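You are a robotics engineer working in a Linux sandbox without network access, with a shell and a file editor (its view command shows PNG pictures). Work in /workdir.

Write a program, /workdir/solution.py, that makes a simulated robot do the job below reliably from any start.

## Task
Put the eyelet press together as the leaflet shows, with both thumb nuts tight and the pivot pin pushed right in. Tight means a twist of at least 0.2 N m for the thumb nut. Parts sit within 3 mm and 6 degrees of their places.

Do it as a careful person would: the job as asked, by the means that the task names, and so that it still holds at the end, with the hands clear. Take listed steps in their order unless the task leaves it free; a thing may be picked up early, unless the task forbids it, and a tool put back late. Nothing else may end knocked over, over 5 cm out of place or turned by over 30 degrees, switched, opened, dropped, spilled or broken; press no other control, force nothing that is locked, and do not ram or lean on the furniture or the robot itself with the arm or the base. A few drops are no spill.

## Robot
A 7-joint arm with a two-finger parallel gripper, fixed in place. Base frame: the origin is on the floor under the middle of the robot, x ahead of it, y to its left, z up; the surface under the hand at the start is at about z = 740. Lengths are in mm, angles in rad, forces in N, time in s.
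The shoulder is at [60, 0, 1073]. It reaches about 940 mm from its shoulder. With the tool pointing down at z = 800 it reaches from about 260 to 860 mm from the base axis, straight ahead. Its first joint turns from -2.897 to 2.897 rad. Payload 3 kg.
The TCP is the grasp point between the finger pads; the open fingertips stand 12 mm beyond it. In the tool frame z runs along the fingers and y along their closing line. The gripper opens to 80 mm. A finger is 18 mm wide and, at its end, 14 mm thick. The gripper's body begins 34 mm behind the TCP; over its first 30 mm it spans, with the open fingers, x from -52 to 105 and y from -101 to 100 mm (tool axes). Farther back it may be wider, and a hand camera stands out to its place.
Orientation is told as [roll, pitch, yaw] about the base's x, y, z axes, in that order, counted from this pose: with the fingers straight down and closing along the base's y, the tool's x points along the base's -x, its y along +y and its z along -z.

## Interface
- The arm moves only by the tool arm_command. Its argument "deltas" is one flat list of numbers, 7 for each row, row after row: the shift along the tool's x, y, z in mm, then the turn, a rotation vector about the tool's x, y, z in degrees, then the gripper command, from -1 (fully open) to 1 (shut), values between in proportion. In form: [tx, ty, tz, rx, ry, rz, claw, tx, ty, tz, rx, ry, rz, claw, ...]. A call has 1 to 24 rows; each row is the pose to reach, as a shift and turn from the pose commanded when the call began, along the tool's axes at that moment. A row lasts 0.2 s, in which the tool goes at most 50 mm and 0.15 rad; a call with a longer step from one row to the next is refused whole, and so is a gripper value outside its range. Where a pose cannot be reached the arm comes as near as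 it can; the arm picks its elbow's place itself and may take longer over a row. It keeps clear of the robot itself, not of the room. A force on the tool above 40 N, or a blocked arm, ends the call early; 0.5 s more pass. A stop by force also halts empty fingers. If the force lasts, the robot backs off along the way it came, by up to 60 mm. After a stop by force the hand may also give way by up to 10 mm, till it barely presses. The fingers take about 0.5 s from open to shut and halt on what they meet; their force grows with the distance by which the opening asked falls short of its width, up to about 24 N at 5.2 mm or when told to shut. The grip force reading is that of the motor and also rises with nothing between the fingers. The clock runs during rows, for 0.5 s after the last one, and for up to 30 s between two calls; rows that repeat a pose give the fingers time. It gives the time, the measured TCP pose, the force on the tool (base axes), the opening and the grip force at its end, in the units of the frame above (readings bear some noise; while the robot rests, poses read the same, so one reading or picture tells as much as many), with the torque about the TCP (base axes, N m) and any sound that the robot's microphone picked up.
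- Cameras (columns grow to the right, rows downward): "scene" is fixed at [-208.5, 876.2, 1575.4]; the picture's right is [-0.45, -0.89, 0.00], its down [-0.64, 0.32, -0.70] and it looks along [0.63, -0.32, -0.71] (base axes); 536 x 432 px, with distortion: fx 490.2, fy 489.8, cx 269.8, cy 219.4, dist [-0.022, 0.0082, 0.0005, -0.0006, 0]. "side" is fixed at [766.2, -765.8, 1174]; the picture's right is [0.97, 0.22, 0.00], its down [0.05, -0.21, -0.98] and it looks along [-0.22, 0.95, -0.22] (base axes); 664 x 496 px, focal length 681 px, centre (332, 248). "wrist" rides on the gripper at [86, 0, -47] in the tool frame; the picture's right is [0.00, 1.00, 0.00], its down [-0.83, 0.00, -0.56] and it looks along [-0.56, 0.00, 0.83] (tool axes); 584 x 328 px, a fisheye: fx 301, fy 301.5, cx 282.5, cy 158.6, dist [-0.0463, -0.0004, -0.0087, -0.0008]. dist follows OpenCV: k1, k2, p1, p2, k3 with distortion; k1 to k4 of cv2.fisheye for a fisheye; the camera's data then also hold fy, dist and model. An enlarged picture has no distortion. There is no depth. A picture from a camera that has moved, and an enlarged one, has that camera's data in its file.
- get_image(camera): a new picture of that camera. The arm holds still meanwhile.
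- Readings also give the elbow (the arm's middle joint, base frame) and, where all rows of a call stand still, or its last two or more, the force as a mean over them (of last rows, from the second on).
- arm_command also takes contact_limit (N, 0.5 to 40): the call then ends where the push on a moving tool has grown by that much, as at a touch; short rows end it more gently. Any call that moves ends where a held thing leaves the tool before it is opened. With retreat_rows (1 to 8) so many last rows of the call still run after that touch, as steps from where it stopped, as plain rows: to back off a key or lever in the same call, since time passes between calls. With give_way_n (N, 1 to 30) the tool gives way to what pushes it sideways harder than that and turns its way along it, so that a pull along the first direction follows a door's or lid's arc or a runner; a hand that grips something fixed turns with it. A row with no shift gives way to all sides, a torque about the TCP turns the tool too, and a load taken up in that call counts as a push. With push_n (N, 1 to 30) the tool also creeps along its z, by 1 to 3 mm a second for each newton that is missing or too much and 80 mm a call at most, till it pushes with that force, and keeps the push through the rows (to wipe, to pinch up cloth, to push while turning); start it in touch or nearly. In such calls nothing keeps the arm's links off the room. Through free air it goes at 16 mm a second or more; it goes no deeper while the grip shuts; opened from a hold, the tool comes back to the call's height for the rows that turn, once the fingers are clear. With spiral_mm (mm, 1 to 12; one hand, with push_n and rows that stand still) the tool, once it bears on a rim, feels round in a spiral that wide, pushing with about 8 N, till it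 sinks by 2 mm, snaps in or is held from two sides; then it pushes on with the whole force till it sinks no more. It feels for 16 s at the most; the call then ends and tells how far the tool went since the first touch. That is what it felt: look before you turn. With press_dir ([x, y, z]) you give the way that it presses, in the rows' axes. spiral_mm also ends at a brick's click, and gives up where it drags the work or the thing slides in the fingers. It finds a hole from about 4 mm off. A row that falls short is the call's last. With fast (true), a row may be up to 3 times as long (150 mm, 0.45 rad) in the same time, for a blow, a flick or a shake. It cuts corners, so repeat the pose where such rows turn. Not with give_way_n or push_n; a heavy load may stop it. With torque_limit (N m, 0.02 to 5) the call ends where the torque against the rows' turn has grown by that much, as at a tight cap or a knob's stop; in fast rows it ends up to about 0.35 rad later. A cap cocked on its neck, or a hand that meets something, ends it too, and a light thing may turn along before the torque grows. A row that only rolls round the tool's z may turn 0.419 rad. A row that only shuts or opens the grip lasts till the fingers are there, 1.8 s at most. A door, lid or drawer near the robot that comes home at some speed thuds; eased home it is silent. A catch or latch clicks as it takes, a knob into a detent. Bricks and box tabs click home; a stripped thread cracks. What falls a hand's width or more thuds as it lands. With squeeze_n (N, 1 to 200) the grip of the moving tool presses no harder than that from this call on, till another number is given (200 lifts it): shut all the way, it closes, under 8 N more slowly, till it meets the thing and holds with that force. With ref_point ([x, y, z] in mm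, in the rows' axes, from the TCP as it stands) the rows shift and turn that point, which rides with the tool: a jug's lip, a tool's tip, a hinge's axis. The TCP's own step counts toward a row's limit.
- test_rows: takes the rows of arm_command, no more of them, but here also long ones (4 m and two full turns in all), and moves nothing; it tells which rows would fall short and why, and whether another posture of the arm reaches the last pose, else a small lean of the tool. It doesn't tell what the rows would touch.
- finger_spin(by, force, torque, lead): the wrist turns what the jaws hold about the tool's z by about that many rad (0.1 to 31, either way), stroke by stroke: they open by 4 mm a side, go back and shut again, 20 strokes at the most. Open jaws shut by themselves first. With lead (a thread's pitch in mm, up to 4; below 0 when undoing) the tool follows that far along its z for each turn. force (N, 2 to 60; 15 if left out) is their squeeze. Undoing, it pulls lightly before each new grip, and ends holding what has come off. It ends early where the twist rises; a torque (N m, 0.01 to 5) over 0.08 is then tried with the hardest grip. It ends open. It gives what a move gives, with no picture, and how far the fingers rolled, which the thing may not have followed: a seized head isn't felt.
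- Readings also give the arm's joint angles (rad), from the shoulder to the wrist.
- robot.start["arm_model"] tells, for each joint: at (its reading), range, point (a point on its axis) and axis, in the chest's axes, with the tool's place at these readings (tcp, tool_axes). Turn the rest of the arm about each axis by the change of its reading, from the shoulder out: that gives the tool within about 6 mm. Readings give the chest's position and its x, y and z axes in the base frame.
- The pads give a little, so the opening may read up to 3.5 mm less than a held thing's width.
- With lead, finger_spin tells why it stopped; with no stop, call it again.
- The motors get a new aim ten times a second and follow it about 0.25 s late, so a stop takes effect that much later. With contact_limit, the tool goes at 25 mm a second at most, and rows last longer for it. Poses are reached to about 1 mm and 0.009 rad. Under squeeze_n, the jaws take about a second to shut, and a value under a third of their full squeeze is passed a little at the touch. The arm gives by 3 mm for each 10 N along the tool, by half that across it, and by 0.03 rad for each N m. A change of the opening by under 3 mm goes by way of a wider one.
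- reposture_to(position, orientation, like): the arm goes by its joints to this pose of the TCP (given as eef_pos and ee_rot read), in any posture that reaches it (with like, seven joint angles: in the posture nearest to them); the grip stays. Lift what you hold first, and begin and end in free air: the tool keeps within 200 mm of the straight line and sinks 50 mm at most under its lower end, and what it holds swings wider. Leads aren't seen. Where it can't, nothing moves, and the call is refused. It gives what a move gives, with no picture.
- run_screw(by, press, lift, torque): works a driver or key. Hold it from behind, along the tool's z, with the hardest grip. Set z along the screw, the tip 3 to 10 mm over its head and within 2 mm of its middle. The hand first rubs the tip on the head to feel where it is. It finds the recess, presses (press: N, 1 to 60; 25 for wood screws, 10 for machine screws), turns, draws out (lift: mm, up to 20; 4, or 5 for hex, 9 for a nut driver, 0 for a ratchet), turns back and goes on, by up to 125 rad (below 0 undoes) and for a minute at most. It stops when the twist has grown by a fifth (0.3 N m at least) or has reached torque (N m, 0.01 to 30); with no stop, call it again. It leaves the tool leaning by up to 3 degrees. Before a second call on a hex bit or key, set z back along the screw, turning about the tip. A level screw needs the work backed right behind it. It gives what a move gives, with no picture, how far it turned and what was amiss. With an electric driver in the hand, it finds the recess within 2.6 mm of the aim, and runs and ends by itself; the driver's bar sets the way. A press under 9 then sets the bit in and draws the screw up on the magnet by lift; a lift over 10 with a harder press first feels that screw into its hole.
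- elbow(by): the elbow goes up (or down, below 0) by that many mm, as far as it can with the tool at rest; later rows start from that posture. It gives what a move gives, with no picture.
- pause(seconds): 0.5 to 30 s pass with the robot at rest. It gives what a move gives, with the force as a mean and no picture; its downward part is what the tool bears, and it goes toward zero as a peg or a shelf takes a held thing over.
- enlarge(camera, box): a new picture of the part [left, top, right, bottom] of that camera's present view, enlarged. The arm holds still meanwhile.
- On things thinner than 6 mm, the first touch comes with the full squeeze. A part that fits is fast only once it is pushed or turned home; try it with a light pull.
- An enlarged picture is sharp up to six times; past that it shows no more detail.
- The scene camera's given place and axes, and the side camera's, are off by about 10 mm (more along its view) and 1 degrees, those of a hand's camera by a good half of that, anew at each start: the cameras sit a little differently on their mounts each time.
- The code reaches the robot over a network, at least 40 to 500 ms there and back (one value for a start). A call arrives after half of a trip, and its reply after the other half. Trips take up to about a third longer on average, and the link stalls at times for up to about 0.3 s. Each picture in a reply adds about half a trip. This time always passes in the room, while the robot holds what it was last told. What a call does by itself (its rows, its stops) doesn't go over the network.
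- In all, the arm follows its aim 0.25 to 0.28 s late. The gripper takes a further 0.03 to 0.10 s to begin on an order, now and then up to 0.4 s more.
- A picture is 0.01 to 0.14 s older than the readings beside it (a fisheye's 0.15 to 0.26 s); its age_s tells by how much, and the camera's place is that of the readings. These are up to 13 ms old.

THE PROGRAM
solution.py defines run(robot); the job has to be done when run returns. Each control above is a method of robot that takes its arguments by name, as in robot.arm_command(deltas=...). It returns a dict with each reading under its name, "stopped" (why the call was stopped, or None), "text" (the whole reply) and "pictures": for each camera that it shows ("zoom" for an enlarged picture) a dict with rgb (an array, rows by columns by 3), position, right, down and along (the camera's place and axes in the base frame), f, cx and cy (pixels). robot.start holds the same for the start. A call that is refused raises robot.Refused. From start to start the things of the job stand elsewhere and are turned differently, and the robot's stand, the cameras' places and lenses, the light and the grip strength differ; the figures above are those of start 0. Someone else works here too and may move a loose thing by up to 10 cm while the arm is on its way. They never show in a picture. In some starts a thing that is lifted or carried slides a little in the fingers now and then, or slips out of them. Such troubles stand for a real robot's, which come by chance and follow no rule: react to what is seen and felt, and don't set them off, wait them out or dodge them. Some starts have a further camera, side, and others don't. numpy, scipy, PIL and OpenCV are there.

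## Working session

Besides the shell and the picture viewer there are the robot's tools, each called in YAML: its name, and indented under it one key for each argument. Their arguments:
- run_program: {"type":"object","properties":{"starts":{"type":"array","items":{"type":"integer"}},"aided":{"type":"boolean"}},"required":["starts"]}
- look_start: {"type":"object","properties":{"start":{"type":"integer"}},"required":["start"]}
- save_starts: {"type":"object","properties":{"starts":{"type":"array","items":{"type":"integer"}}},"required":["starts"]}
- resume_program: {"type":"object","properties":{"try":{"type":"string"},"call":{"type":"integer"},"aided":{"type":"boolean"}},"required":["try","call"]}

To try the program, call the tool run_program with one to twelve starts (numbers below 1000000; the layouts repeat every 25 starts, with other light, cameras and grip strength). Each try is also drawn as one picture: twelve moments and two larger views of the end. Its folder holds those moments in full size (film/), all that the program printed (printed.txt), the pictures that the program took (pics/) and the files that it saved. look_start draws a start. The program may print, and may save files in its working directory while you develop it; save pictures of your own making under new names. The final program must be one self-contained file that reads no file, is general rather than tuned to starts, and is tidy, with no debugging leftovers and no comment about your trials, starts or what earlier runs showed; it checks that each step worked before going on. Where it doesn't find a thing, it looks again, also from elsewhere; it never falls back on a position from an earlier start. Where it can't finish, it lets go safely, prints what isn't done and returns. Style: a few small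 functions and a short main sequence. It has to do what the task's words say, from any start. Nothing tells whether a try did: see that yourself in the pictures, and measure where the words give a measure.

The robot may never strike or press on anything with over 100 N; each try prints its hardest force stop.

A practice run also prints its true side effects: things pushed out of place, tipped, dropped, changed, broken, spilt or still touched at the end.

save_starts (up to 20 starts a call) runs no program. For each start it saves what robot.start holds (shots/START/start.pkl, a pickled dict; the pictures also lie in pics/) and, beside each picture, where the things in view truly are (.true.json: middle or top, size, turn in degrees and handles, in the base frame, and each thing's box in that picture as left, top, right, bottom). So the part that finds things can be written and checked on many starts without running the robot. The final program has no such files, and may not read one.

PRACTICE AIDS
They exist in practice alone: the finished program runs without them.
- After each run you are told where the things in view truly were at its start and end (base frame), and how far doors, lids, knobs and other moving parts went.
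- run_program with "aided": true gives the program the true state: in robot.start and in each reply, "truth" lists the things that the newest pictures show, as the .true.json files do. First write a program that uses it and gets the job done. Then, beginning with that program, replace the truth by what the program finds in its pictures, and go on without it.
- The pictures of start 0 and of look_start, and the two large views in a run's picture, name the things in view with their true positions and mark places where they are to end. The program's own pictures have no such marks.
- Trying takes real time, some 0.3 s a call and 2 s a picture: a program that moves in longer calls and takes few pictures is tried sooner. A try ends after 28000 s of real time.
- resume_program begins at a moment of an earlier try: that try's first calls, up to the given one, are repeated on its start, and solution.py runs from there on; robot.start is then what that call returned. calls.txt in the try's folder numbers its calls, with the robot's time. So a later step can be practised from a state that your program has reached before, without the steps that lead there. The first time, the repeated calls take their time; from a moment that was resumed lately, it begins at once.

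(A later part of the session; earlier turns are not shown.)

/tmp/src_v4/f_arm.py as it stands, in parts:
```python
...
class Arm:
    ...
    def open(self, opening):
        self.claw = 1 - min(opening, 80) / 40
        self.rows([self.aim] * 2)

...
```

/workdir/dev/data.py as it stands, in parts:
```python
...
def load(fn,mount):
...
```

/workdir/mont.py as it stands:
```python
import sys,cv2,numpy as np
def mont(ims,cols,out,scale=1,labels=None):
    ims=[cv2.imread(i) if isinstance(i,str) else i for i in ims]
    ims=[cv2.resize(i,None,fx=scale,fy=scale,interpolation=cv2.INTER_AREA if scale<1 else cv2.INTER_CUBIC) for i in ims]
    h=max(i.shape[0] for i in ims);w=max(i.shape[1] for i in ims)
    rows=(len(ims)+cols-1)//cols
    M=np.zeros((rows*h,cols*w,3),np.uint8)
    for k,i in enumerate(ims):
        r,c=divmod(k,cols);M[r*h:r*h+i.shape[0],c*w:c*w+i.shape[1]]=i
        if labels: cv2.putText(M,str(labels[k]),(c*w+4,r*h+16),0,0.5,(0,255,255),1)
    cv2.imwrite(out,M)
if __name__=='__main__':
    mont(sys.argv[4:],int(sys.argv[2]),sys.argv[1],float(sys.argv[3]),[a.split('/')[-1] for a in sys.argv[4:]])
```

```bash
cd /workdir && cat src/h_*.py src/i_*.py
```

```text
# ---------------------------------------------------------------- moving over the bench, and looking at it

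LOOK_HEIGHT, TALLEST, SEEN = 290, 140, 0.19
SWEEPS = ((660, 22, (-38, -19, 0, 19, 38)), (520, 22, (56, 28, 0, -28, -56)), (730, 15, (-28, -9, 9, 28)))


class Bench:
    """What the robot knows of the things on the table, and how it finds that out."""

    def __init__(self, robot):
        self.robot, self.arm, self.mount, self.table = robot, Arm(robot), MOUNT.copy(), 740.0
        self.poses, self.built, self.upset, self.held, self.hold = {}, [], set(), None, None
        self.lens, scene = robot.start["pictures"]["wrist"], robot.start["pictures"]["scene"]
        self.ahead = heading(scene["position"] + scene["along"] * (self.table - scene["position"][2]) / scene["along"][2])
        self.on_table, self.tried = [self.arm.tool[:3, 3]], []

    def things(self, *but):
        return [(SHAPES[name], T) for name, T in self.poses.items() if name not in but]

    def relief(self, around, *but):
        return Relief(self.things(*but), self.table, around[:3, 3])

    def hand(self, tool):
        """The fingers and their load at this tool pose."""
        load = {self.held: (SHAPES[self.held], tool @ self.hold)} if self.held else {}
        return {"fingers": (hand_shape(round(self.arm.opening) - 4, False), tool), **load}

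    def room(self, postures):
        """How far the arm and its load keep from the things in each posture, and how high they are over the table."""
        points = hand_shape(80).points[::12]
        if self.held:
            points = np.r_[points, apply(self.hold, SHAPES[self.held].points[::8])]
        points = np.array([apply(T, points) for T in self.arm.forward(postures)[0]])
        gaps = [distance(self.things(), p) - thick for p, thick in ((points, 0), (self.arm.forearm(postures), 55))]
        return np.concatenate(gaps, 1).min(1), points[..., 2].min(1) - self.table

    def over(self, T, q, height):
        """The pose at this height over T, drawn in or lowered as far as the reach requires, and its posture."""
        rise = max(self.table + height - T[2, 3], 0)
        tools = [shift(*-inward * up * rise * unit(T[:2, 3]), up * rise) @ T
                 for up, inward in product((1, 0.8, 0.6, 0.4), (0, 0.1, 0.25, 0.5, -0.25))]
        return next(((U, p) for U, p in zip(tools, self.arm.postures(tools, q, 0.07)) if np.isfinite(p[0])), (T, q))

    def go(self, T):
        """Goes up, across by the joints as low as is safe, and slowly down to T."""
        arm, goal = self.arm, self.arm.postures([T], None, 0.07)[0]
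        if np.isnan(goal[0]):
            raise Trouble("it is out of reach")
        for height in range(190, 431, 30):
            (A, start), (B, end) = self.over(arm.aim, arm.joints, height), self.over(T, goal, height)
            gap, level = self.room(np.linspace(start, end, 30))
            if gap.min() > 20 and level.min() > TALLEST + 20:
                break
        if A[2, 3] > arm.aim[2, 3] + 3:
            arm.line(A, 20)
        if not self.held and arm.claw > -1:
            arm.open(80)
        stages = np.linspace(arm.joints, end, int(np.abs(end - arm.joints)[:6].max() / 1.2) + 2)[1:]
        for U, q in zip([*arm.forward(stages)[0][:-1], B], stages):
            if not arm.swing(U, q):
                raise Trouble("the arm was stopped")
        if B[2, 3] > T[2, 3] + 1:
            arm.creep(T)

    def approach(self, T):
        """Creeps straight to T where that way is free, and else goes over the top."""
        postures = self.arm.postures([between(self.arm.aim, T, share) for share in np.linspace(0, 1, 15)], None, 0.07)
        gaps = self.room(np.nan_to_num(postures))[0]
        if np.abs(np.diff([self.arm.joints, *postures], axis=0)[:, 3:]).max() < 0.15 and gaps.min() > min(gaps[-1], 10) - 1:
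            self.arm.creep(T)
        else:
            self.go(T)

    def picture(self, points=None):
        """A view of the hand camera: enlarged on these points, or else as wide as it is high."""
        lens, size = self.lens, np.array(self.lens["rgb"].shape[1::-1])
        middle, half = np.array([lens["cx"], lens["cy"]]), size[1] / 2
        if points is not None:
            K = np.array([[lens["f"], 0, lens["cx"]], [0, lens["fy"], lens["cy"]], [0, 0, 1]])
            local = np.maximum(apply(inv(self.arm.tool @ self.mount), points), (-np.inf, -np.inf, 1))[None]
            px = cv2.fisheye.projectPoints(local, np.zeros(3), np.zeros(3), K, np.array(lens["dist"]))[0][0].clip(0, size)
            middle, half = (px.min(0) + px.max(0)) / 2, np.clip(np.ptp(px, axis=0).max() / 2 + 14, 28, half)
        middle = np.clip(middle, half, size - half)
        shot = self.robot.enlarge(camera="wrist", box=np.r_[middle - half, middle + half].astype(int).tolist())
        shot = shot["pictures"]["zoom"]
        axes = Rotation.from_matrix(np.c_[shot["right"], shot["down"], shot["along"]]).as_matrix()
        tool = pose(axes, shot["position"]) @ inv(MOUNT)
        self.arm.bias = self.arm.bias @ inv(self.arm.tool) @ tool
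        view = View(shot, tool, self.mount, self.arm.opening, wide=points is None)
        view.hand = self.hand(tool)
        return view

    def screened(self, views, name):
        """The views, each knowing what may stand in front of this thing."""
        for view in views:
            view.screens = self.things(name) + [thing for key, thing in view.hand.items() if key != name]
        return views

    def viewpoint(self, spot, yaw, pitch):
        R = turn(Z, heading(spot) + yaw) @ turn(Y, pitch) @ DOWN
        eye, sight = (R @ self.mount)[:3, 3], (R @ self.mount)[:3, 2]
        return shift(*spot - eye + sight * (self.table + LOOK_HEIGHT + eye[2] - spot[2]) / sight[2]) @ R

    def viewpoints(self, spot):
        return [self.viewpoint(spot, *way) for way in product(range(-120, 121, 20), (-25, -10, 5, 20))]

    def sight(self, name, points, tool):
        """The share of these points of a thing that would show from this tool pose."""
        camera = tool @ self.mount
        x, y, z = np.abs(apply(inv(camera), points).T)
        covered = hidden(points, camera[:3, 3], self.things(name) + list(self.hand(tool).values()))
        return np.mean((x < z) & (y < 0.55 * z) & ~covered)

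    def go_to_best(self, tools, merit):
        """Goes to the best of these poses that the arm can take with room to spare."""
        postures = self.arm.postures(tools)
        fit_for_it = np.isfinite(postures[:, 0]) & (self.room(np.nan_to_num(postures))[0] > 22)
        if not fit_for_it.any():
            raise Trouble("there is no place to look from")
        self.go(max(np.array(tools)[fit_for_it], key=merit))

    def look_at(self, name, T, unlike=None, wide=False):
        """Goes to where the thing shows best, from another side than in the view given, and takes a picture."""
        points = apply(T, SHAPES[name].points[::3])
        spot = points.mean(0)

        def merit(tool):
            eye = apply(tool, self.mount[:3, 3])
            apart = 0 if unlike is None else min(angle(eye - spot, unlike.camera[:3, 3] - spot), 45)
            slant = abs(angle(eye - spot, Z) - 29) + abs(angle(tool[:2, 0], -spot[:2]) - 55) / 4
            return apart / 100 + self.sight(name, points, tool) - slant / 300

        self.go_to_best(self.viewpoints(spot), merit)
        return self.picture(None if wide else points)

    def look_twice(self, name, T, wide=False):
        first = self.look_at(name, T, None, wide)
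        return self.screened([first, self.look_at(name, T, first, wide)], name)

    def sweep(self, reach, pitch, azimuths):
        views = []
        for azimuth in azimuths:
            self.go(turn(Z, self.ahead + azimuth) @ shift(reach, 0, self.table + 360) @ turn(Y, pitch) @ DOWN)
            views.append(self.picture())
        return views

    def candidates(self, name, views):
        """Likely (score, pose) of a thing in wide views, best first; an upset part may lie any way up."""
        found = [f for rest in rests(name)[:None if name in self.upset else 1]
                 for f in search(name, rest, self.screened(views, name), self.things(name), self.table) if f[0] > 0.05]
        found = sorted(found, key=lambda f: -f[0])[:6]
        note("search", name, [(round(float(s), 2), *T[:3, 3].astype(int).tolist()) for s, T in found])  #dbg
        return found

    def identify(self, name, views):
        """Finds a thing in wide views; where that leaves doubt, it looks closely at each likely place."""
        found = self.candidates(name, views)
        if not found:
            return
        rivals = sum(score > 0.65 * found[0][0] for score, _ in found[1:])
        if name == "leaflet":
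            found = self.candidates(name, self.sweep(480, -15, [heading(found[0][1][:, 3]) - self.ahead])) or found
        elif name in RESTS and (found[0][0] < 0.2 or rivals or name in ("die", *self.upset)):
            closer, close, spot = [], None, np.zeros(3)
            for _, T in found:
                if norm(apply(T, SHAPES[name].middle) - spot) > 15:
                    if closer and max(score for score, _ in closer) > 0.36:
                        break
                    close, spot = self.look_at(name, T), apply(T, SHAPES[name].middle)
                closer.append(polish(name, T, self.screened([close], name), self.things(name), self.table))
                show("identify", name, [close], *closer[-1])  #dbg
            found = [f for f in closer if f[0] > SEEN]
        if found:
            self.poses[name] = max(found, key=lambda f: f[0])[1]

    def survey(self, wanted):
        """Finds all things anew, looking from further places while something is missing."""
        self.poses = {name: T for name, T in self.poses.items() if self.built and name in self.built + ["base"]}
        views = []
        for sweep in SWEEPS:
            views += self.sweep(*sweep)
            for name in LANDMARKS:
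                if name not in self.poses and name != self.held and (name == "base" or "base" in self.poses):
                    self.identify(name, views)
                    if name == "leaflet" and np.array_equal(self.mount, MOUNT):
                        self.calibrate()
            if len(self.poses) + bool(self.held) == len(SHAPES) or self.built and wanted in self.poses:
                break
            self.upset |= set(RESTS) - set(self.poses)
        self.on_table += [p for name, T in self.poses.items() for p in apply(T, SHAPES[name].corners[::3])]
        scene_shot(self, views)  #dbg

    def calibrate(self):
        """Measures how the hand camera sits on its mount, and with it the base and the table's height."""
        base, views = self.poses.pop("base"), []
        for yaw, pitch in ((-80, 5), (-20, 20), (0, -10), (80, 5)):
            wish = self.viewpoint(apply(base, 45 * Z), yaw, pitch)
            self.go_to_best(self.viewpoints(apply(base, 45 * Z)), lambda tool: -norm(rotvec(inv(wish) @ tool)))
            self.arm.rows([self.arm.aim])
            views.append(self.picture(apply(base, SHAPES["base"].corners)))
        fingers = [self.picture(apply(self.arm.tool, [(9, 36 * side, 14), (-9, 56 * side, -10)])) for side in (-1, 1)]
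        for also, reach in (([], 12), ([], 7), (fingers, 4)):
            base = calibrate(self.mount, base, self.screened(views, "base"), also, reach)
        scores = [fit(SHAPES["base"], base, [view], FLAT, 1)[1] for view in views]
        note("mount", self.mount[:3, 3] - MOUNT[:3, 3], base[2, 3], np.array(scores))  #dbg
        if min(scores) < SEEN:
            self.mount[:] = MOUNT
            raise Trouble("the base could not be measured")
        self.poses["base"], self.table = base, base[2, 3]

    def locate(self, name):
        """Measures a loose part from two sides; if it is gone, looks for it nearby and then everywhere."""
        last = self.poses.get(name)
        for scope in ("there", "nearby", "everywhere"):
            if scope == "nearby" and last is not None:
                self.identify(name, self.look_twice(name, last, wide=True))
            if scope == "everywhere":
                self.survey(name)
            if name in self.poses:
                T = was = self.poses.pop(name)
                views = self.look_twice(name, T)
                score, T = polish(name, T, views, self.things(), self.table)
                show("locate", name, views, score, T, was)  #dbg
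                if score > SEEN:
                    self.poses[name] = levelled(name, T)
                    return views
        raise Trouble("it is not to be seen")

    def measure_hold(self):
        """Measures how the part sits between the fingers; tells whether it could be seen."""
        shape = SHAPES[self.held]
        view, = self.screened([self.picture(apply(self.arm.tool @ self.hold, shape.corners))], self.held)
        score, T = fit_held(shape, view.tool @ self.hold, view, 0.08 if self.held == "spring" else 0.025)
        show("hold", self.held, [view], score, T, view.tool @ self.hold, view.tool)  #dbg
        if score > SEEN / 2:
            self.hold = inv(view.tool) @ T
        return score > SEEN / 2

    def measure_press(self, anchor, view, spread, reach):
        """Measures where the base or the head stands, and with it all that is built; tells whether it is there."""
        was = self.poses[anchor]
        T, score = fit(SHAPES[anchor], was, self.screened([view], anchor), spread, reach)
        show("press", anchor, [view], score, T, was, was)  #dbg
        if score > 0.7 * SEEN:
            self.move_press(T @ inv(was))
        return score > 0.7 * SEEN

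    def move_press(self, D):
        for name in ["base"] + self.built:
            self.poses[name] = D @ self.poses[name]

    def find_press(self):
        """Measures the press anew, and looks for it if it is no longer in its place."""
        top = "head" if "head" in self.built else "base"
        for _ in range(2):
            if self.measure_press(top, self.look_at(top, self.poses[top]), FLAT, 9):
                return
            views = self.sweep(*SWEEPS[0])
            for view in views:
                view.screens = list(view.hand.values())
            for _, T in search(top, np.eye(4), views, [], self.poses[top][2, 3])[:1]:
                self.move_press(T @ inv(self.poses[top]))
        raise Trouble("the press is not to be seen")

    def free_spots(self):
        """Two places within easy reach that are on the table and as far from all things as may be."""
        spots = np.array([apply(turn(Z, self.ahead + a), (r, 0, self.table + 2))
                          for r in range(440, 701, 15) for a in range(-50, 51, 2)])
        hull = cv2.convexHull(np.float32(self.on_table)[:, None, :2].copy())
        within = np.array([cv2.pointPolygonTest(hull, spot[:2].tolist(), True) for spot in spots])
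        merit = np.min([distance(self.things(), spots), within + 70, 0 * within + 120], 0)
        merit -= np.abs(norm(spots[:, :2], axis=1) - 560) / 20
        first = spots[merit.argmax()]
        second = spots[np.argmax(merit - 1e3 * (norm(spots - first, axis=1) < 120))]
        return [shift(*spot[:2], self.table) for spot in (first, second)]

# ---------------------------------------------------------------- planning the next move

Seat = namedtuple("Seat", "on pose length slack")
Move = namedtuple("Move", "part start grasp width slant goal to_seat")

# In the leaflet's order: what each part goes on, its pose there, how far it slides in along its own z,
# and how far short of that pose the hand may end.
SEATS = {
    "die": Seat("base", shift(BOSS, 0, 21.4), 12.4, 2),
    "gauge": Seat("base", shift(32.5, 0, 18), STUD_TOP - 18, 4),
    "column": Seat("base", shift(59, 0, 24), STUD_TOP - 24, 6),
    "head": Seat("base", shift(9, 0, 79), STUD_TOP - 79, 4),
    "nut 1": Seat("base", shift(STUDS[0], 0, 104.8), STUD_TOP - 104.8, 12),
    "nut 2": Seat("base", shift(STUDS[1], 0, 104.8), STUD_TOP - 104.8, 12),
    "spring": Seat("head", shift(-74.5, 0, 25.8), 4.2, 2),
    "ram": Seat("head", shift(-74.5, 0, 47.6), 65, 2.5),
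    "lever": Seat("head", shift(PIVOT[0], 0, 47), 25, 2),
    "pin": Seat("head", shift(PIVOT[0], -13, PIVOT[1]) @ turn(X, 90), 30, 1.2),
}
REGRASP = 5.0
SLANTS = [(0, 0)] + [(side * roll, side * yaw) for roll, yaw in ((10, 0), (20, 0), (30, 0), (0, 20), (0, 35)) for side in (-1, 1)]


def seat(bench, name):
    return bench.poses[SEATS[name].on] @ SEATS[name].pose


def slanted(tools, roll, yaw):
    """The tool turned askew about the middle of its pads; the part lines up as the fingers shut."""
    tools = tools @ shift(z=3) @ turn(X, roll)
    tools[..., :3, :3] = turn(Z, yaw)[:3, :3] @ tools[..., :3, :3]
    return tools @ shift(z=-3)


def ways_to_take(bench, name, *without):
    """For each grasp, the cost of picking the part up and the part's pose; and the slant that the reach requires."""
    G, widths, depths, cost = grasps(name)
    T, ways = bench.poses[name], []
    places, relief = T @ spins(name, 15 if abs(T[2, 2]) > 0.9 else 5), bench.relief(T, name, *without)
    for roll, yaw in SLANTS:
        if not (roll and name in ROUND):
            skew = abs(roll + yaw)
            taking = holding_costs(bench, relief, slanted(places @ G[:, None], roll, yaw), widths + skew / 2.5, 62, 32)
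            taking[depths < widths / 2 * np.tan(np.radians(abs(roll))) + 2] = np.inf
            ways.append((cost + taking.min(1) + skew / 5, places[taking.argmin(1)], (roll, yaw)))
        if ways[0][0].min() < 9:
            break
    return min(ways, key=lambda way: way[0].min())


def ways_to_seat(bench, name):
    """For each grasp, the cost of sliding the part into its seat, and its turn there."""
    G, widths, _, _ = grasps(name)
    relief, lean = bench.relief(seat(bench, name), name), 3 if "nut" in name else 92
    cost = sum(holding_costs(bench, relief, seat(bench, name) @ shift(z=back) @ spins(name) @ G[:, None], widths, lean, 90)
               for back in (6 * (name == "column"), SEATS[name].length + 8)) / 2
    line_of_sight = unit(np.array([apply(g, bench.mount[:3, 3]) for g in G]) - SHAPES[name].middle)
    return cost.min(1) + 4 * ramp(line_of_sight[:, 2], 0.8, 0.95) * (name in ROUND), spins(name)[cost.argmin(1)]


def resting_places(bench, name, T):
    """Poses in which the part, now at T, can be put down at a free spot: the usual way up, if it can be."""
    usual = name in ROUND or np.argmin([angle(rest[2, :3], T[2, :3]) for rest in rests(name)]) == 0
    return np.array([spot @ turn(Z, heading(spot[:, 3]) + yaw) @ rest for spot in bench.free_spots()
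                     for rest in rests(name)[:1 if usual else None] for yaw in range(0, 360, 45)])


def ways_to_rest(bench, name, T, G, widths):
    """For each grasp and resting place: the cost of holding the part there, and its pose."""
    places = resting_places(bench, name, T)
    relief = Relief(bench.things(name), bench.table, places[:, :3, 3].mean(0), 700)
    crowding = relief.crowding(np.array([apply(U, SHAPES[name].points) for U in places]), PART_MARGINS)
    places = places[:, None] @ spins(name, 180)
    cost = holding_costs(bench, relief, places @ G[:, None, None], widths)
    return cost.min(2) + crowding, places[np.arange(len(places)), cost.argmin(2)]


def plan(bench, name):
    """The next move: the part into its seat, or to where it can be held better, or a neighbour out of its way."""
    ways = {name: ways_to_take(bench, name)}
    gain = {other: ways_to_take(bench, name, other)[0].min() + 7 for other, T in bench.poses.items()
            if ways[name][0].min() > 12 and other in SEATS and other not in bench.built + [name]
            and norm(T[:3, 3] - bench.poses[name][:3, 3]) < 200}
    part = min({name: ways[name][0].min(), **gain}.items(), key=lambda item: item[1])[0]
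    G, widths, _, cost = grasps(part)
    taking, starts, slant = ways.get(part) or ways_to_take(bench, part)
    seating, goals = ways_to_seat(bench, name) if part == name else (np.full(len(G), np.inf), None)
    giving, to_seat = seating + 3 * REGRASP * any(slant), True
    if (taking + giving).min() > 8 + REGRASP:
        resting, places = ways_to_rest(bench, part, bench.poses[part], G, widths)
        rest_of_way = seating
        for _ in range(2):
            via = resting + REGRASP + ((cost + rest_of_way)[:, None] + resting).min(0) if part == name else resting
            rest_of_way = np.minimum(seating, via.min(1))
        if (taking + via.min(1)).min() < (taking + giving).min():
            giving, goals, to_seat = via.min(1), places[np.arange(len(G)), via.argmin(1)], False
    k = np.argmin(taking + giving)
    note("plan", part, "seat" if to_seat else "table", "cost", cost[k], taking[k] - cost[k], giving[k], "slant", slant, "at", G[k][:3, 3], "z", G[k][:3, 2], "x", G[k][:3, 0])  #dbg
    if taking[k] + giving[k] == np.inf:
        raise Trouble("there is no way to hold it")
    return Move(part, starts[k], G[k], widths[k], slant, goals[k], to_seat)
```

```bash
cd /workdir && cat src/j_*.py dev/harness.py dev/ed.py
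```

```text
# ---------------------------------------------------------------- the steps

HOPS = np.concatenate([circle(r, 0, n=n) @ turn(Z, 40 * r)[:3, :3] for r, n in ((0, 2), (0.8, 4), (1.6, 8), (2.6, 12))])
STROKE, TIGHT = 108, 0.2


def reach_for(bench, move):
    """Brings the open fingers round the part, after a last look from just above it; gives its pose between them."""
    arm, name = bench.arm, move.part
    bench.go(shift(z=75) @ slanted(move.start @ move.grasp, *move.slant))
    view = bench.picture(apply(move.start, SHAPES[name].corners))
    T, score = fit(SHAPES[name], move.start, bench.screened([view], name), freedom(name, move.start), 3)
    show("last", name, [view], score, T, move.start)  #dbg
    if score < SEEN:
        raise Trouble("it is no longer where it was")
    spin = heading(move.start[:3, 0] @ T[:3, :3]) if name in ROUND else 0
    tool = slanted(T @ turn(Z, spin) @ move.grasp, *move.slant)
    arm.open(move.width + 2 * GAP + abs(sum(move.slant)) / 2.5)
    arm.creep(shift(z=22) @ tool)
    arm.settle(shift(z=22) @ tool)
    arm.line(shift(z=-22) @ arm.aim, 2, rest=1, contact_limit=4)
    miss = (inv(tool) @ arm.tool)[:3, 3]
    note("  down", miss)  #dbg
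    if norm(miss) > 3.5:
        raise Trouble("the fingers did not get round it")
    return shift(-miss[0], 0, -miss[2]) @ inv(move.grasp)


def take(bench, move):
    bench.tried.append(slanted(move.start @ move.grasp, *move.slant))
    bench.hold, bench.held = reach_for(bench, move), move.part
    del bench.poses[move.part]
    bench.arm.shut(move.width)
    bench.arm.line(shift(z=40) @ bench.arm.aim, 4)
    note("  lifted", move.width, bench.arm.opening, bench.arm.reading["finger_force"])  #dbg


def let_go(bench, way=Z):
    arm = bench.arm
    bench.poses[bench.held], bench.held = arm.tool @ bench.hold, None
    arm.open(arm.load + 2 * GAP)
    arm.line(shift(*30 * way) @ arm.aim, 4)


def set_down(bench, place):
    """Puts the held part on the table."""
    arm = bench.arm
    bench.tried.append(place @ inv(bench.hold))
    bench.go(shift(z=25) @ place @ inv(bench.hold))
    bench.measure_hold()
    tool = place @ inv(bench.hold)
    arm.creep(shift(z=5) @ tool)
    arm.settle(shift(z=5) @ tool)
    arm.line(shift(z=-6.5) @ arm.aim, 0.5, rest=1, contact_limit=2.5)
    note("  set down", (inv(place) @ arm.tool @ bench.hold)[:3, 3])  #dbg
    let_go(bench)


def bring(bench, spin):
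    """Carries the held part to just before its seat, and lines it up by sight."""
    arm, name = bench.arm, bench.held
    anchor, length = SEATS[name].on, SEATS[name].length

    def tool(back):
        return seat(bench, name) @ spin @ shift(z=length + back) @ inv(bench.hold)

    bench.tried.append(tool(0))
    for moved_on in (False, True):
        if moved_on:
            bench.find_press()
        points = apply(bench.poses[anchor], SHAPES[anchor].points[::3])
        lookouts = [shift(z=up) @ tool(10) @ shift(0, aside) for up in (25, 50, 90, 150) for aside in (0, -70, 70, -140, 140)]
        lookouts += [bench.viewpoint(points.mean(0), 0, 5) @ shift(0, aside) for aside in (-120, 120)]
        bench.go_to_best(lookouts, lambda T: min(bench.sight(anchor, points, T), 0.75) - norm((T - tool(10))[:3, 3]) / 1200
                         - norm(rotvec(inv(T) @ tool(10))))
        if bench.measure_press(anchor, bench.picture(points), FLAT, 5):
            break
    else:
        raise Trouble("the press is not to be seen")
    if not bench.measure_hold():
        raise Trouble("it sits badly in the fingers")
    bench.approach(shift(z=25) @ tool(10))
    arm.creep(tool(10))
    if bench.sight(anchor, points, arm.tool) > 0.3:
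        bench.measure_press(anchor, bench.picture(points), [0.3, 0.3, 0.02, 0.01, 0.01, 0.2], 1.8)
    bench.measure_hold()
    arm.creep(tool(2))
    arm.settle(tool(2), apply(bench.hold, (0, 0, SHAPES[name].corners[:, 2].min())))


def height(bench):
    """How far the held part still has to go to its seat."""
    return (inv(seat(bench, bench.held)) @ bench.arm.tool @ bench.hold)[2, 3]


def sink(bench, force):
    """Presses the held part toward its seat till it goes no further."""
    before = np.inf
    while height(bench) < before - 0.8 and height(bench) > -4:
        before = height(bench)
        inside = before < SEATS[bench.held].length - 3
        bench.arm.press(-seat(bench, bench.held)[:3, 2], force, int(np.clip(before, 6, 24)) if inside else 7)
        note("  sink", (inv(seat(bench, bench.held)) @ bench.arm.tool @ bench.hold)[:3, 3], bench.arm.force @ seat(bench, bench.held)[:3, :3], angle(seat(bench, bench.held)[:3, 2], (bench.arm.tool @ bench.hold)[:3, 2]))  #dbg


def feel_in(bench):
    """Slides the held part into its seat; where it catches, it backs off and tries a little to the side."""
    arm, axes = bench.arm, seat(bench, bench.held)[:3, :3]
    square, level, hops = arm.aim[:3, :3], height(bench) - 2, list(HOPS[1:])
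    middle = arm.aim[:3, 3]
    while hops:
        sink(bench, 4)
        if height(bench) > SEATS[bench.held].slack and (height(bench) < level - 3 or len(hops) % 6 == 0):
            bench.measure_hold()
        if height(bench) < -3.5:
            raise Trouble("it went past its seat")
        if height(bench) < SEATS[bench.held].slack:
            return
        if height(bench) < level - 3:
            middle, level, hops = arm.tool[:3, 3] + 2 * axes[:, 2], height(bench), list(HOPS[1:])
        arm.line(pose(square, arm.tool[:3, 3] + 2 * axes[:, 2]), 1)
        arm.line(pose(square, middle + axes @ hops.pop(0)), 0.7, contact_limit=3)
    raise Trouble("it does not go in")


def is_seated(bench, name, short=5):
    """Looks whether the part sits in its place, or at most so many mm short of it."""
    for again in (False, True):
        if again:
            bench.find_press()
        T = seat(bench, name)
        views = bench.look_twice(name, T)
        U, score = max((fit(SHAPES[name], T @ shift(z=z), views, [2, 2, 2, 1, 1, 1], 3) for z in range(0, short - 2, 3)),
                       key=lambda found: found[1])
        show("seated", name, views, score, U, T, T)  #dbg
        off = apply(U - T, SHAPES[name].middle) @ T[:3, :3]
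        if score > SEEN and norm(off[:2]) < 3 and -5 < off[2] < short and angle(U[:3, 2], T[:3, 2]) < 6:
            bench.poses[name] = T @ shift(z=off[2] * (short > 5))
            return True
    bench.upset.add(name)
    return False


def free_hand(bench):
    """After a mishap: notes where a lost part has gone, or puts down the one that is still held."""
    arm, name = bench.arm, bench.held
    T = arm.tool @ bench.hold
    if arm.is_empty:
        bench.poses[name] = shift(z=-gap_under(SHAPES[name], T, bench.things(), bench.table)) @ T
        bench.held, arm.load = None, 0
        bench.upset.add(name)
        return
    if norm((inv(seat(bench, name)) @ T)[:2, 3]) < 15 and height(bench) < SEATS[name].length + 10:
        way = (SEATS[name].length + 10 - height(bench)) * seat(bench, name)[:3, 2]
        arm.line(shift(*way) @ arm.aim, 3, give_way_n=2)
    costs, places = ways_to_rest(bench, name, T, inv(bench.hold)[None], np.array([arm.load]))
    set_down(bench, places[0, costs.argmin()])


def put_in(bench, name, attempt):
    """Makes one move toward getting the part in, or a nut onto its thread; tells whether it is there."""
    short = 12 if "nut" in name else 5
    if name in bench.poses and norm((bench.poses[name] - seat(bench, name))[:2, 3]) < 20 and is_seated(bench, name, short):
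        return True
    bench.locate(name)
    move = plan(bench, name)
    if move.part != name:
        bench.locate(move.part)
        move = plan(bench, name)
    take(bench, move)
    if not move.to_seat:
        set_down(bench, move.goal)
        return False
    bring(bench, move.goal)
    feel_in(bench)
    let_go(bench, seat(bench, name)[:3, 2])
    return is_seated(bench, name, short)


def twist(arm, start, degrees, pace, squeeze, torque):
    """Grips the nut anew and turns it; tells whether it withstood this torque, and the push that the nut gave."""
    arm.claw = 1 - 34 / 40
    arm.line(start, wait=1, rest=1, roll=20)
    arm.claw, free = 1, arm.force
    arm.rows([start], squeeze_n=squeeze)
    arm.line(start @ turn(Z, degrees) @ shift(z=PITCH * degrees / 360), roll=pace, torque_limit=torque)
    note("  twist", torque, np.degrees(rotvec(inv(start) @ arm.tool))[2], arm.force - free, arm.opening, arm.reading["wrist_torque"][2])  #dbg
    return "torque" in (arm.reading["stopped"] or ""), arm.force - free


def tighten(bench, name, attempt):
    """Runs the nut down in strokes that keep the fingers off the lever's bracket; tells whether it is tight."""
    arm, grasp = bench.arm, shift(z=16) @ DOWN
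    if attempt and not is_seated(bench, name, 12):
        raise Trouble("it is not on its stud")
    ends = [arm.postures([bench.poses[name] @ turn(Z, side + a) @ grasp for a in (-54, 0, 54)])[:, 6] for side in (0, 180)]
    nut = bench.poses[name] @ turn(Z, 180 * np.nan_to_num(np.abs(ends - arm.limits[:, 6].mean()).max(1), nan=9).argmin())
    reach_for(bench, Move(name, nut, grasp, 24, (0, 0), None, True))
    start, lowest, arm.load = arm.aim @ turn(Z, -STROKE / 2), (seat(bench, name) @ grasp)[2, 3], 0
    for _ in range(40):
        snug, push = twist(arm, start, STROKE, 15, 12, 0.12)
        if snug:
            break
        start = shift(*0.06 * push[:2], max(-PITCH * STROKE / 360, lowest - start[2, 3])) @ start
    tight, _ = twist(arm, start, 70, 3, 200, 1.1 * TIGHT)
    twist(arm, start, 70, 3, 200, 2 * TIGHT)
    arm.open(36)
    arm.line(shift(z=30) @ arm.aim, 4)
    return tight and is_seated(bench, name)


def persist(step, bench, name):
    """Repeats a step till it has worked; tells whether it has."""
    bench.tried.clear()
    for attempt in range(12):
        try:
            if bench.held:
                free_hand(bench)
            if step(bench, name, attempt):
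                return True
        except (Trouble, bench.robot.Refused) as trouble:
            print(f"{name}: {trouble}")
            note("TROUBLE", name, trouble)  #dbg
    return False


def withdraw(bench, *_):
    bench.arm.line(shift(z=max(bench.table + 300 - bench.arm.aim[2, 3], 0)) @ bench.arm.aim, 15)
    return True


def run(robot):
    bench = Bench(robot)
    for name in SEATS:
        checkpoint(bench, name)  #dbg
        if name in bench.built: continue  #dbg
        if not persist(put_in, bench, name) or "nut" in name and not persist(tighten, bench, name):
            print("Not done:", ", ".join(part for part in SEATS if part not in bench.built))
            break
        bench.built.append(name)
    persist(withdraw, bench, "hand")

import pickle,time,traceback,types
np.set_printoptions(precision=2,suppress=True,linewidth=200)
LOG=types.SimpleNamespace(f=None,spy=None,n=0,t0=time.time(),fits=[],states={})
class Spy:
    def __init__(s,robot): s.r=robot;s.start=robot.start;s.Refused=robot.Refused;s.log=[];s.time=0;s.truth={}
    def __getattr__(s,n):
        def f(**k):
            try: r=getattr(s.r,n)(**k)
            except s.Refused as e: note('     > REFUSED',n,e,k if n=='reposture_to' else '');s.log.append((n,k,{}));raise
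            s.log.append((n,k,{a:b for a,b in r.items() if a!='pictures'}));s.time=r.get('time_s',s.time)
            for t in r.get('truth') or []: s.truth[t['name']]=t
            odd=[l for l in r['text'].split('\n') if l.split(':')[0] not in r or l.startswith('sound')]
            if odd and n not in('enlarge','finger_spin'): note('     >',n,' '.join(odd).replace('the force on the tool changed by as much as was asked','force').split('; the commanded')[0][:230])
            return r
        return f
def note(*a):
    print(f'{len(LOG.spy.log)} {LOG.spy.time:.0f}s',*[round(float(x),2) if isinstance(x,float) else x for x in a],file=LOG.f,flush=True)
def dots(im,v,shape,T,col):
    for p in v.edges(shape,T)[2]: cv2.circle(im,tuple((p*16).astype(int)),12,col,-1,cv2.LINE_AA,4)
def pack(v): return dict(jpg=cv2.imencode('.png',v.rgb)[1],f=v.f,cx=v.centre[0]+.5,cy=v.centre[1]+.5,tool=v.tool,mount=v.mount,opening=v.opening,wide=v.wide,hand={k:t[1] for k,t in v.hand.items()})
def show(tag,name,views,score,T,was=None,frame=np.eye(4)):
    m=SHAPES[name].middle
    note(f'[{LOG.n}]',tag,name,'score',float(score),*(('at',apply(T,m)) if was is None else ('moved',(apply(T,m)-apply(was,m))@frame[:3,:3],np.degrees(rotvec(T@inv(was)))@frame[:3,:3])))
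    ims=[]
    for v in views:
        im=v.rgb[...,::-1].copy();dots(im,v,SHAPES[name],T,(255,0,255));ims.append(cv2.resize(im,(584,584)))
        if not hasattr(v,'packed'): v.packed=pack(v)
    cv2.imwrite(f'v{LOG.n:03}_{tag}_{name.replace(" ","")}.jpg',np.hstack(ims))
    LOG.fits.append((LOG.n,tag,name,[v.packed for v in views],score,T,was,dict(LOG.bench.poses),LOG.bench.table));LOG.n+=1
def scene_shot(bench,views):
    ims=[]
    for v in views[:5]:
        im=v.rgb[...,::-1].copy();v.screens=[]
        for n,T in bench.poses.items(): dots(im,v,SHAPES[n],T,(255,0,255))
        ims.append(im)
    cv2.imwrite(f's{LOG.n:03}_scene.jpg',np.hstack(ims[1:4]));note(f'[{LOG.n}] survey',{n:apply(T,SHAPES[n].middle).round().astype(int).tolist() for n,T in bench.poses.items()})
    LOG.fits.append((LOG.n,'survey','',[pack(v) for v in views],0,None,None,dict(bench.poses),bench.table));LOG.n+=1
def checkpoint(bench,name):
    global STATE
    LOG.bench=bench
    if STATE:
        bench.__dict__.update(STATE['bench']);bench.arm.__dict__.update(STATE['arm']);STATE=None
    if name in bench.built: return
    note('=====',name,f'real {time.time()-LOG.t0:.0f}')
    LOG.states[len(LOG.spy.log)]=pickle.dumps(dict(bench={k:v for k,v in bench.__dict__.items() if k not in('robot','arm','lens')},arm={k:v for k,v in bench.arm.__dict__.items() if k in('aim','claw','bias')}))
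    if name==STOP: raise KeyboardInterrupt
main=run
def run(robot):
    LOG.spy=spy=Spy(robot);LOG.f=open('out.txt','w')
    if START: spy.start={**START,**robot.start,'pictures':START['pictures']};START['pictures']['wrist']['rgb']=np.zeros((328,584,3),np.uint8)
    try: main(spy)
    except KeyboardInterrupt: pass
    except Exception: note(traceback.format_exc())
    finally:
        note(f'end real {time.time()-LOG.t0:.0f}')
        st={**spy.start,'pictures':{c:{k:v for k,v in p.items() if k!='rgb'} for c,p in spy.start['pictures'].items()}}
        pickle.dump((st,spy.log,LOG.fits,LOG.states),open('log.pkl','wb'))
def sub(f,a,b):
    import glob
    f=glob.glob(f'/workdir/src/{f}*')[0] if '/' not in f else f
    s=open(f).read();assert s.count(a)==1,(f,a,s.count(a));open(f,'w').write(s.replace(a,b))
def redef(f,name,new):
    """replace a def (top-level or method) by new text"""
    import glob,ast
    f=glob.glob(f'/workdir/src/{f}*')[0];s=open(f).read();L=s.split('\n')
    ns=[n for n in ast.walk(ast.parse(s)) if isinstance(n,ast.FunctionDef) and n.name==name];assert len(ns)==1,(name,len(ns))
    n=ns[0];L[n.lineno-1:n.end_lineno]=new.strip('\n').split('\n') if new else [];open(f,'w').write('\n'.join(L))
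```

```bash
cd /workdir && ls runs | tail -30 && cat dev/sum.py dev/data.py dev/tr.py && grep -h "lifted" runs/01[89]*/out.txt | awk '{print $4, $5}' | sort -n | awk '{w=$1; if(!(w in lo)||$2<lo[w])lo[w]=$2; if($2>hi[w])hi[w]=$2; n[w]++} END{for(w in n)print w,n[w],lo[w],hi[w]}' | sort -n
```

```text
017_start12
017_start14
017_start2
017_start3
017_start5
017_start7
018_start27
018_start29
018_start30
018_start31
018_start33
018_start38
018_start41
018_start42
018_start44
018_start45
018_start46
018_start47
019_start25
019_start26
019_start34
019_start35
019_start36
019_start40
019_start43
019_start48
019_start49
019_start52
019_start63
019_start66
"""sum.py RUNPREFIX : one block per try: troubles, low scores, end state"""
import sys,glob,re
for f in sorted(glob.glob(f'/workdir/runs/{sys.argv[1]}*/out.txt'),key=lambda f:int(re.findall(r'start(\d+)',f)[0])):
    L=open(f).read().split('\n');print('##',f.split('/')[-2],[l for l in L if l][-1],'| last:',[l.split('===== ')[1].split(' real')[0] for l in L if '=====' in l][-1:],open(f.replace('out.txt','printed.txt')).read().count('Not done')*'NOT DONE')
    n=0
    for l in L:
        m=re.search(r'(locate|last|hold|press|seated) .* score ([\d.-]+)',l)
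        big=re.search(r'(hold|press|seated|last) .* moved \[([^\]]*)\] \[([^\]]*)\]',l)
        big=big and 'seated nut' not in l and (max(abs(float(x)) for x in big[2].split())>2 or 'hold' in l and max(abs(float(x)) for x in big[3].split())>2.5)
        if 'TROUBLE' in l or 'Error' in l or '     >' in l and 'torque grew' not in l or m and float(m[2])<0.21 or big or 'plan' in l and 'table' in l:
            n+=1
            if n<=(int(sys.argv[2]) if len(sys.argv)>2 else 25): print('  ',re.sub(r' +',' ',l)[:130])
import pickle,sys,glob,time
for f in sorted(glob.glob('/workdir/src/*.py')): exec(compile(open(f).read(),f,'exec'))
note=show=scene_shot=checkpoint=lambda *a:None
sys.path.insert(0,'/workdir')
from mont import mont
np.set_printoptions(precision=2,suppress=True,linewidth=170)
def logfile(s): return [f for f in sorted(glob.glob(f'/workdir/runs/0[01][019]_start{s}/log.pkl'))][-1]
def cam_pose(p): return pose(Rotation.from_matrix(np.c_[p['right'],p['down'],p['along']]).as_matrix(),p['position'])
def load(fn,mount):
    st,log=pickle.load(open(fn,'rb'));V={};r=st;tr={}
    for i,l in enumerate(log):
        if 'eef_pos' in l[2]: r=l[2]
        for t in l[2].get('truth') or []:
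            tr[t['name'] if t['name']!='thumb nut' else t['name']+str(round(t['centre'][0]/10))+str(round(t['centre'][1]/10))]=t
        if l[0]=='enlarge' and l[1]['camera']=='wrist':
            p=l[2]['pictures']['zoom']
            V.setdefault(l[4],[]).append(View(p,cam_pose(p)@inv(MOUNT),mount,r['grip_width'],l[4]=='survey'))
    return st,V,tr
def draw(im,v,shape,T,col=(255,0,255),r=10):
    i,l,px,ac=v.edges(shape,T)
    for p in px: cv2.circle(im,tuple((p*16).astype(int)),r,col,-1,cv2.LINE_AA,4)
    return im
def overlay(v,shape,T,crop=False,dots=True):
    im=v.rgb[...,::-1].copy()
    if not crop: return draw(im,v,shape,T)
    i,l,px,ac=v.edges(shape,T);al=v.project(apply(T,shape.corners))
    al=np.clip(al,0,v.size)
    c=(al.min(0)+al.max(0))/2;h=(al.max(0)-al.min(0)).max()/2+15;s=crop/(2*h)
    im=cv2.warpAffine(im,np.array([[s,0,crop/2-s*c[0]],[0,s,crop/2-s*c[1]]]),(crop,crop),flags=cv2.INTER_CUBIC)
    for p in px[:len(px)*dots]: cv2.circle(im,tuple((((p-c)*s+crop/2)*16).astype(int)),10,(255,0,255),-1,cv2.LINE_AA,4)
    return im
def unpack(p,mount=None):
    v=View(dict(rgb=cv2.imdecode(p['jpg'],1),f=p['f'],cx=p['cx'],cy=p['cy']),p['tool'],p['mount'].copy() if mount is None else mount,p['opening'],p['wide'])
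    v.hand={k:((hand_shape(p['opening']-4,False) if k=='fingers' else SHAPES[k]),T) for k,T in p['hand'].items()}
    return v
def runlog(r): return pickle.load(open(glob.glob(f'/workdir/runs/{r}*/log.pkl')[0] if not r[-1].isdigit() or '_' not in r else f'/workdir/runs/{r}/log.pkl','rb'))
def fitviews(f,mount=None):
    n,tag,name,pv,score,T,was,poses,table=f;vs=[unpack(p,mount) for p in pv]
    for v in vs: v.screens=[(SHAPES[k],U) for k,U in poses.items() if k!=name]+[t for k,t in v.hand.items() if k!=name]
    return vs
class Fake:
    def __init__(s,st): s.start=st
def restore(run,fitno=None,call=None):
    """a Bench as it was at a logged fit"""
    st,log,fits,states=runlog(run)
    st['pictures']['wrist']['rgb']=np.zeros((328,584,3),np.uint8)
    b=Bench(Fake(st));S=pickle.loads(states[max(k for k in states if call is None or k<=call)])
    b.__dict__.update(S['bench']);b.arm.__dict__.update(S['arm'])
    b.arm.reading=[r for _,_,r in log[:call] if 'eef_pos' in r][-1]
    if fitno is not None:
        f=fits[fitno];b.poses=dict(f[7]);b.table=f[8];b.mount=f[3][0]['mount']
        if f[2] and f[1]!='hold': b.poses[f[2]]=levelled(f[2],f[5])
    return b
"""tr.py RUN part [a-b] : true resting poses of a part"""
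import pickle,numpy as np,sys
st,log,fits,states=pickle.load(open(f'/workdir/runs/{sys.argv[1]}/log.pkl','rb'))
a,b=map(int,sys.argv[3].split('-')) if len(sys.argv)>3 else (0,9999)
last=None;prev=None
for i,(n,k,r) in enumerate(log):
    ts=[t for t in r.get('truth') or [] if sys.argv[2] in t['name']]
    if not ts or 'eef_pos' not in r or not a<=i+1<=b: continue
    t=ts[0];held=r['finger_force']>3 and r['grip_width']>3 and np.linalg.norm(np.subtract(t['centre'],r['eef_pos']))<90
    v=np.r_[t['centre'],t['yaw'],t['tilt']]
    if len(sys.argv)>3 or (not held and (last is None or np.abs(v-last).max()>2.5)):
        print(i+1,n[:3],v.astype(int),'tcp',np.round(r['eef_pos']).astype(int),r['grip_width'],*(('| before',prev) if len(sys.argv)<4 else (np.round(r['wrist_force']),)));last=v
    prev=np.round(r['eef_pos']).astype(int)
7.6 11 7.3 7.8
12 4 10.5 11.3
16 20 14.0 15.2
20 25 18.2 22.7
20.9 22 19.4 20.4
23.3 21 22.1 23.3
26 77 23.7 26.0
28.0 21 27.1 27.9
34 39 33.6 34.2
55 1 55.0 55.0
```

```bash
cd /workdir && for d in runs/01[6789]*; do echo "$d: $(grep TROUBLE $d/out.txt | cut -d' ' -f4- | uniq -c | head -5 | tr '\n' ';' | tr -s ' ' | cut -c1-230)"; done
```

```text
runs/016_start12: 
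runs/017_start0:  1 head the press is not to be seen; 1 lever it does not go in; 3 pin it is out of reach;
runs/017_start1:  1 column it does not go in; 1 ram it is not in the fingers; 1 pin it is out of reach;
runs/017_start12:  3 lever it does not go in;
runs/017_start14: 
runs/017_start2:  12 die it is out of reach;
runs/017_start3: 
runs/017_start5:  12 die it is out of reach;
runs/017_start7:  1 spring it does not go in;
runs/018_start27:  11 ram the fingers did not get round it;
runs/018_start29:  1 die it is not in the fingers; 1 column it is not in the fingers;
runs/018_start30:  1 head the press is not to be seen; 4 pin it is out of reach;
runs/018_start31:  1 ram it is out of reach; 3 pin it is out of reach;
runs/018_start33:  1 nut 1 it is not in the fingers; 3 pin it is out of reach;
runs/018_start38:  5 ram the fingers did not get round it;
runs/018_start41:  1 die it is not in the fingers; 11 die it found no way there; nothing moved; 12 hand it found no way there; nothing moved;
runs/018_start42:  1 ram it found no way there; nothing moved; 1 ram the fingers did not get round it; 2 pin it is out of reach;
runs/018_start44: 
runs/018_start45:  1 head something is in the way; 1 pin it found no way there; nothing moved;
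runs/018_start46:  2 ram it found no way there; nothing moved;
runs/018_start47:  1 spring it is not in the fingers;
runs/019_start25:  1 column it is not in the fingers; 6 column the fingers did not get round it; 1 column it is not in the fingers; 1 column it is no longer where it was; 1 nut 1 it is not in the fingers;
runs/019_start26:  1 column the fingers did not get round it; 1 column it is not in the fingers; 1 column something is in the way;
runs/019_start34: 
runs/019_start35:  1 nut 2 row 2 steps farther than a row can; nothing moved; 1 ram the press is not to be seen;
runs/019_start36:  1 ram the press is not to be seen;
runs/019_start40:  1 die it is no longer where it was; 1 die it does not go in; 2 die it is not in the fingers; 7 die it is no longer where it was; 1 die it does not go in;
runs/019_start43:  2 die it is not in the fingers; 2 die it is not to be seen; 8 die there is no way to hold it;
runs/019_start48:  1 nut 2 it is not in the fingers;
runs/019_start49:  1 nut 1 it is not in the fingers;
runs/019_start52: 
runs/019_start63:  1 gauge it is not in the fingers; 1 gauge it is no longer where it was;
runs/019_start66:  1 die it does not go in; 1 die it is not in the fingers;grep: runs/016_start12/out.txt: No such file or directory
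```

```bash
cd /workdir && cat > dev/slips.py <<'E'
import pickle,glob,numpy as np,re,sys
for f in sorted(glob.glob(f'/workdir/runs/{sys.argv[1]}*/out.txt')):
    L=open(f).read().split('\n');log=None
    for i,l in enumerate(L):
        if 'not in the fingers' in l:
            if log is None: log=pickle.load(open(f.replace('out.txt','log.pkl'),'rb'))[1]
            c=int(l.split()[0]);p=[x for x in L[:i] if '  down' in x][-1];c0=int(p.split()[0])
            r=log[c-1][2];q=[x[2] for x in log[:c-1] if 'eef_pos' in x[2]][-1]
            print(f.split('/')[-2],l.split('TROUBLE')[1][:8],'calls since down',c-c0,'t',int(r['time_s']-log[c0-1][2]['time_s']),log[c-1][0][:5],'z',int(q['eef_pos'][2]),'->',int(r['eef_pos'][2]),'dxy',int(np.linalg.norm(np.subtract(r['eef_pos'],log[c0-1][2]['eef_pos'])[:2])),'w',log[c0][2].get('grip_width'),(r['stopped'] or '')[:40], r.get('sound',''))
E
python dev/slips.py "01[789]"
```

```text
017_start1  ram it  calls since down 3 t 6 arm_c z 795 -> 927 dxy 4 w 11.6  
018_start29  die it  calls since down 2 t 4 arm_c z 766 -> 801 dxy 0 w 18.5 stopped in row 10: the held thing left t 
018_start29  column  calls since down 1 t 1 arm_c z 794 -> 794 dxy 0 w 0.0  
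018_start33  nut 1 i calls since down 1 t 1 arm_c z 758 -> 759 dxy 0 w 0.0  
018_start41  die it  calls since down 1 t 1 arm_c z 766 -> 766 dxy 0 w 0.1  
018_start47  spring  calls since down 1 t 1 arm_c z 761 -> 760 dxy 0 w 0.0  
019_start25  column  calls since down 3 t 7 arm_c z 832 -> 961 dxy 1 w 34.2  
019_start25  column  calls since down 2 t 4 arm_c z 780 -> 822 dxy 0 w 55.1  
019_start25  nut 1 i calls since down 2 t 4 arm_c z 766 -> 794 dxy 1 w 24.4 stopped in row 9: the held thing left th 
019_start26  column  calls since down 2 t 4 arm_c z 788 -> 829 dxy 0 w 34.1 stopped in row 11: the held thing left t 
019_start40  die it  calls since down 2 t 4 arm_c z 768 -> 793 dxy 0 w 22.3 stopped in row 8: the held thing left th 
019_start40  die it  calls since down 9 t 22 arm_c z 834 -> 837 dxy 375 w 22.2 stopped in row 14: the held thing left t 
019_start43  die it  calls since down 1 t 1 arm_c z 765 -> 765 dxy 0 w 0.2  
019_start43  die it  calls since down 2 t 4 arm_c z 755 -> 785 dxy 1 w 18.6 stopped in row 10: the held thing left t 
019_start48  nut 2 i calls since down 2 t 4 arm_c z 756 -> 785 dxy 1 w 24.8 stopped in row 9: the held thing left th 
019_start49  nut 1 i calls since down 1 t 1 arm_c z 756 -> 756 dxy 0 w 0.0  
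019_start63  gauge i calls since down 4 t 8 repos z 959 -> 1029 dxy 520 w 27.6 the held thing left the tool; the comman 
019_start66  die it  calls since down 1 t 1 arm_c z 766 -> 766 dxy 0 w 0.0  
```

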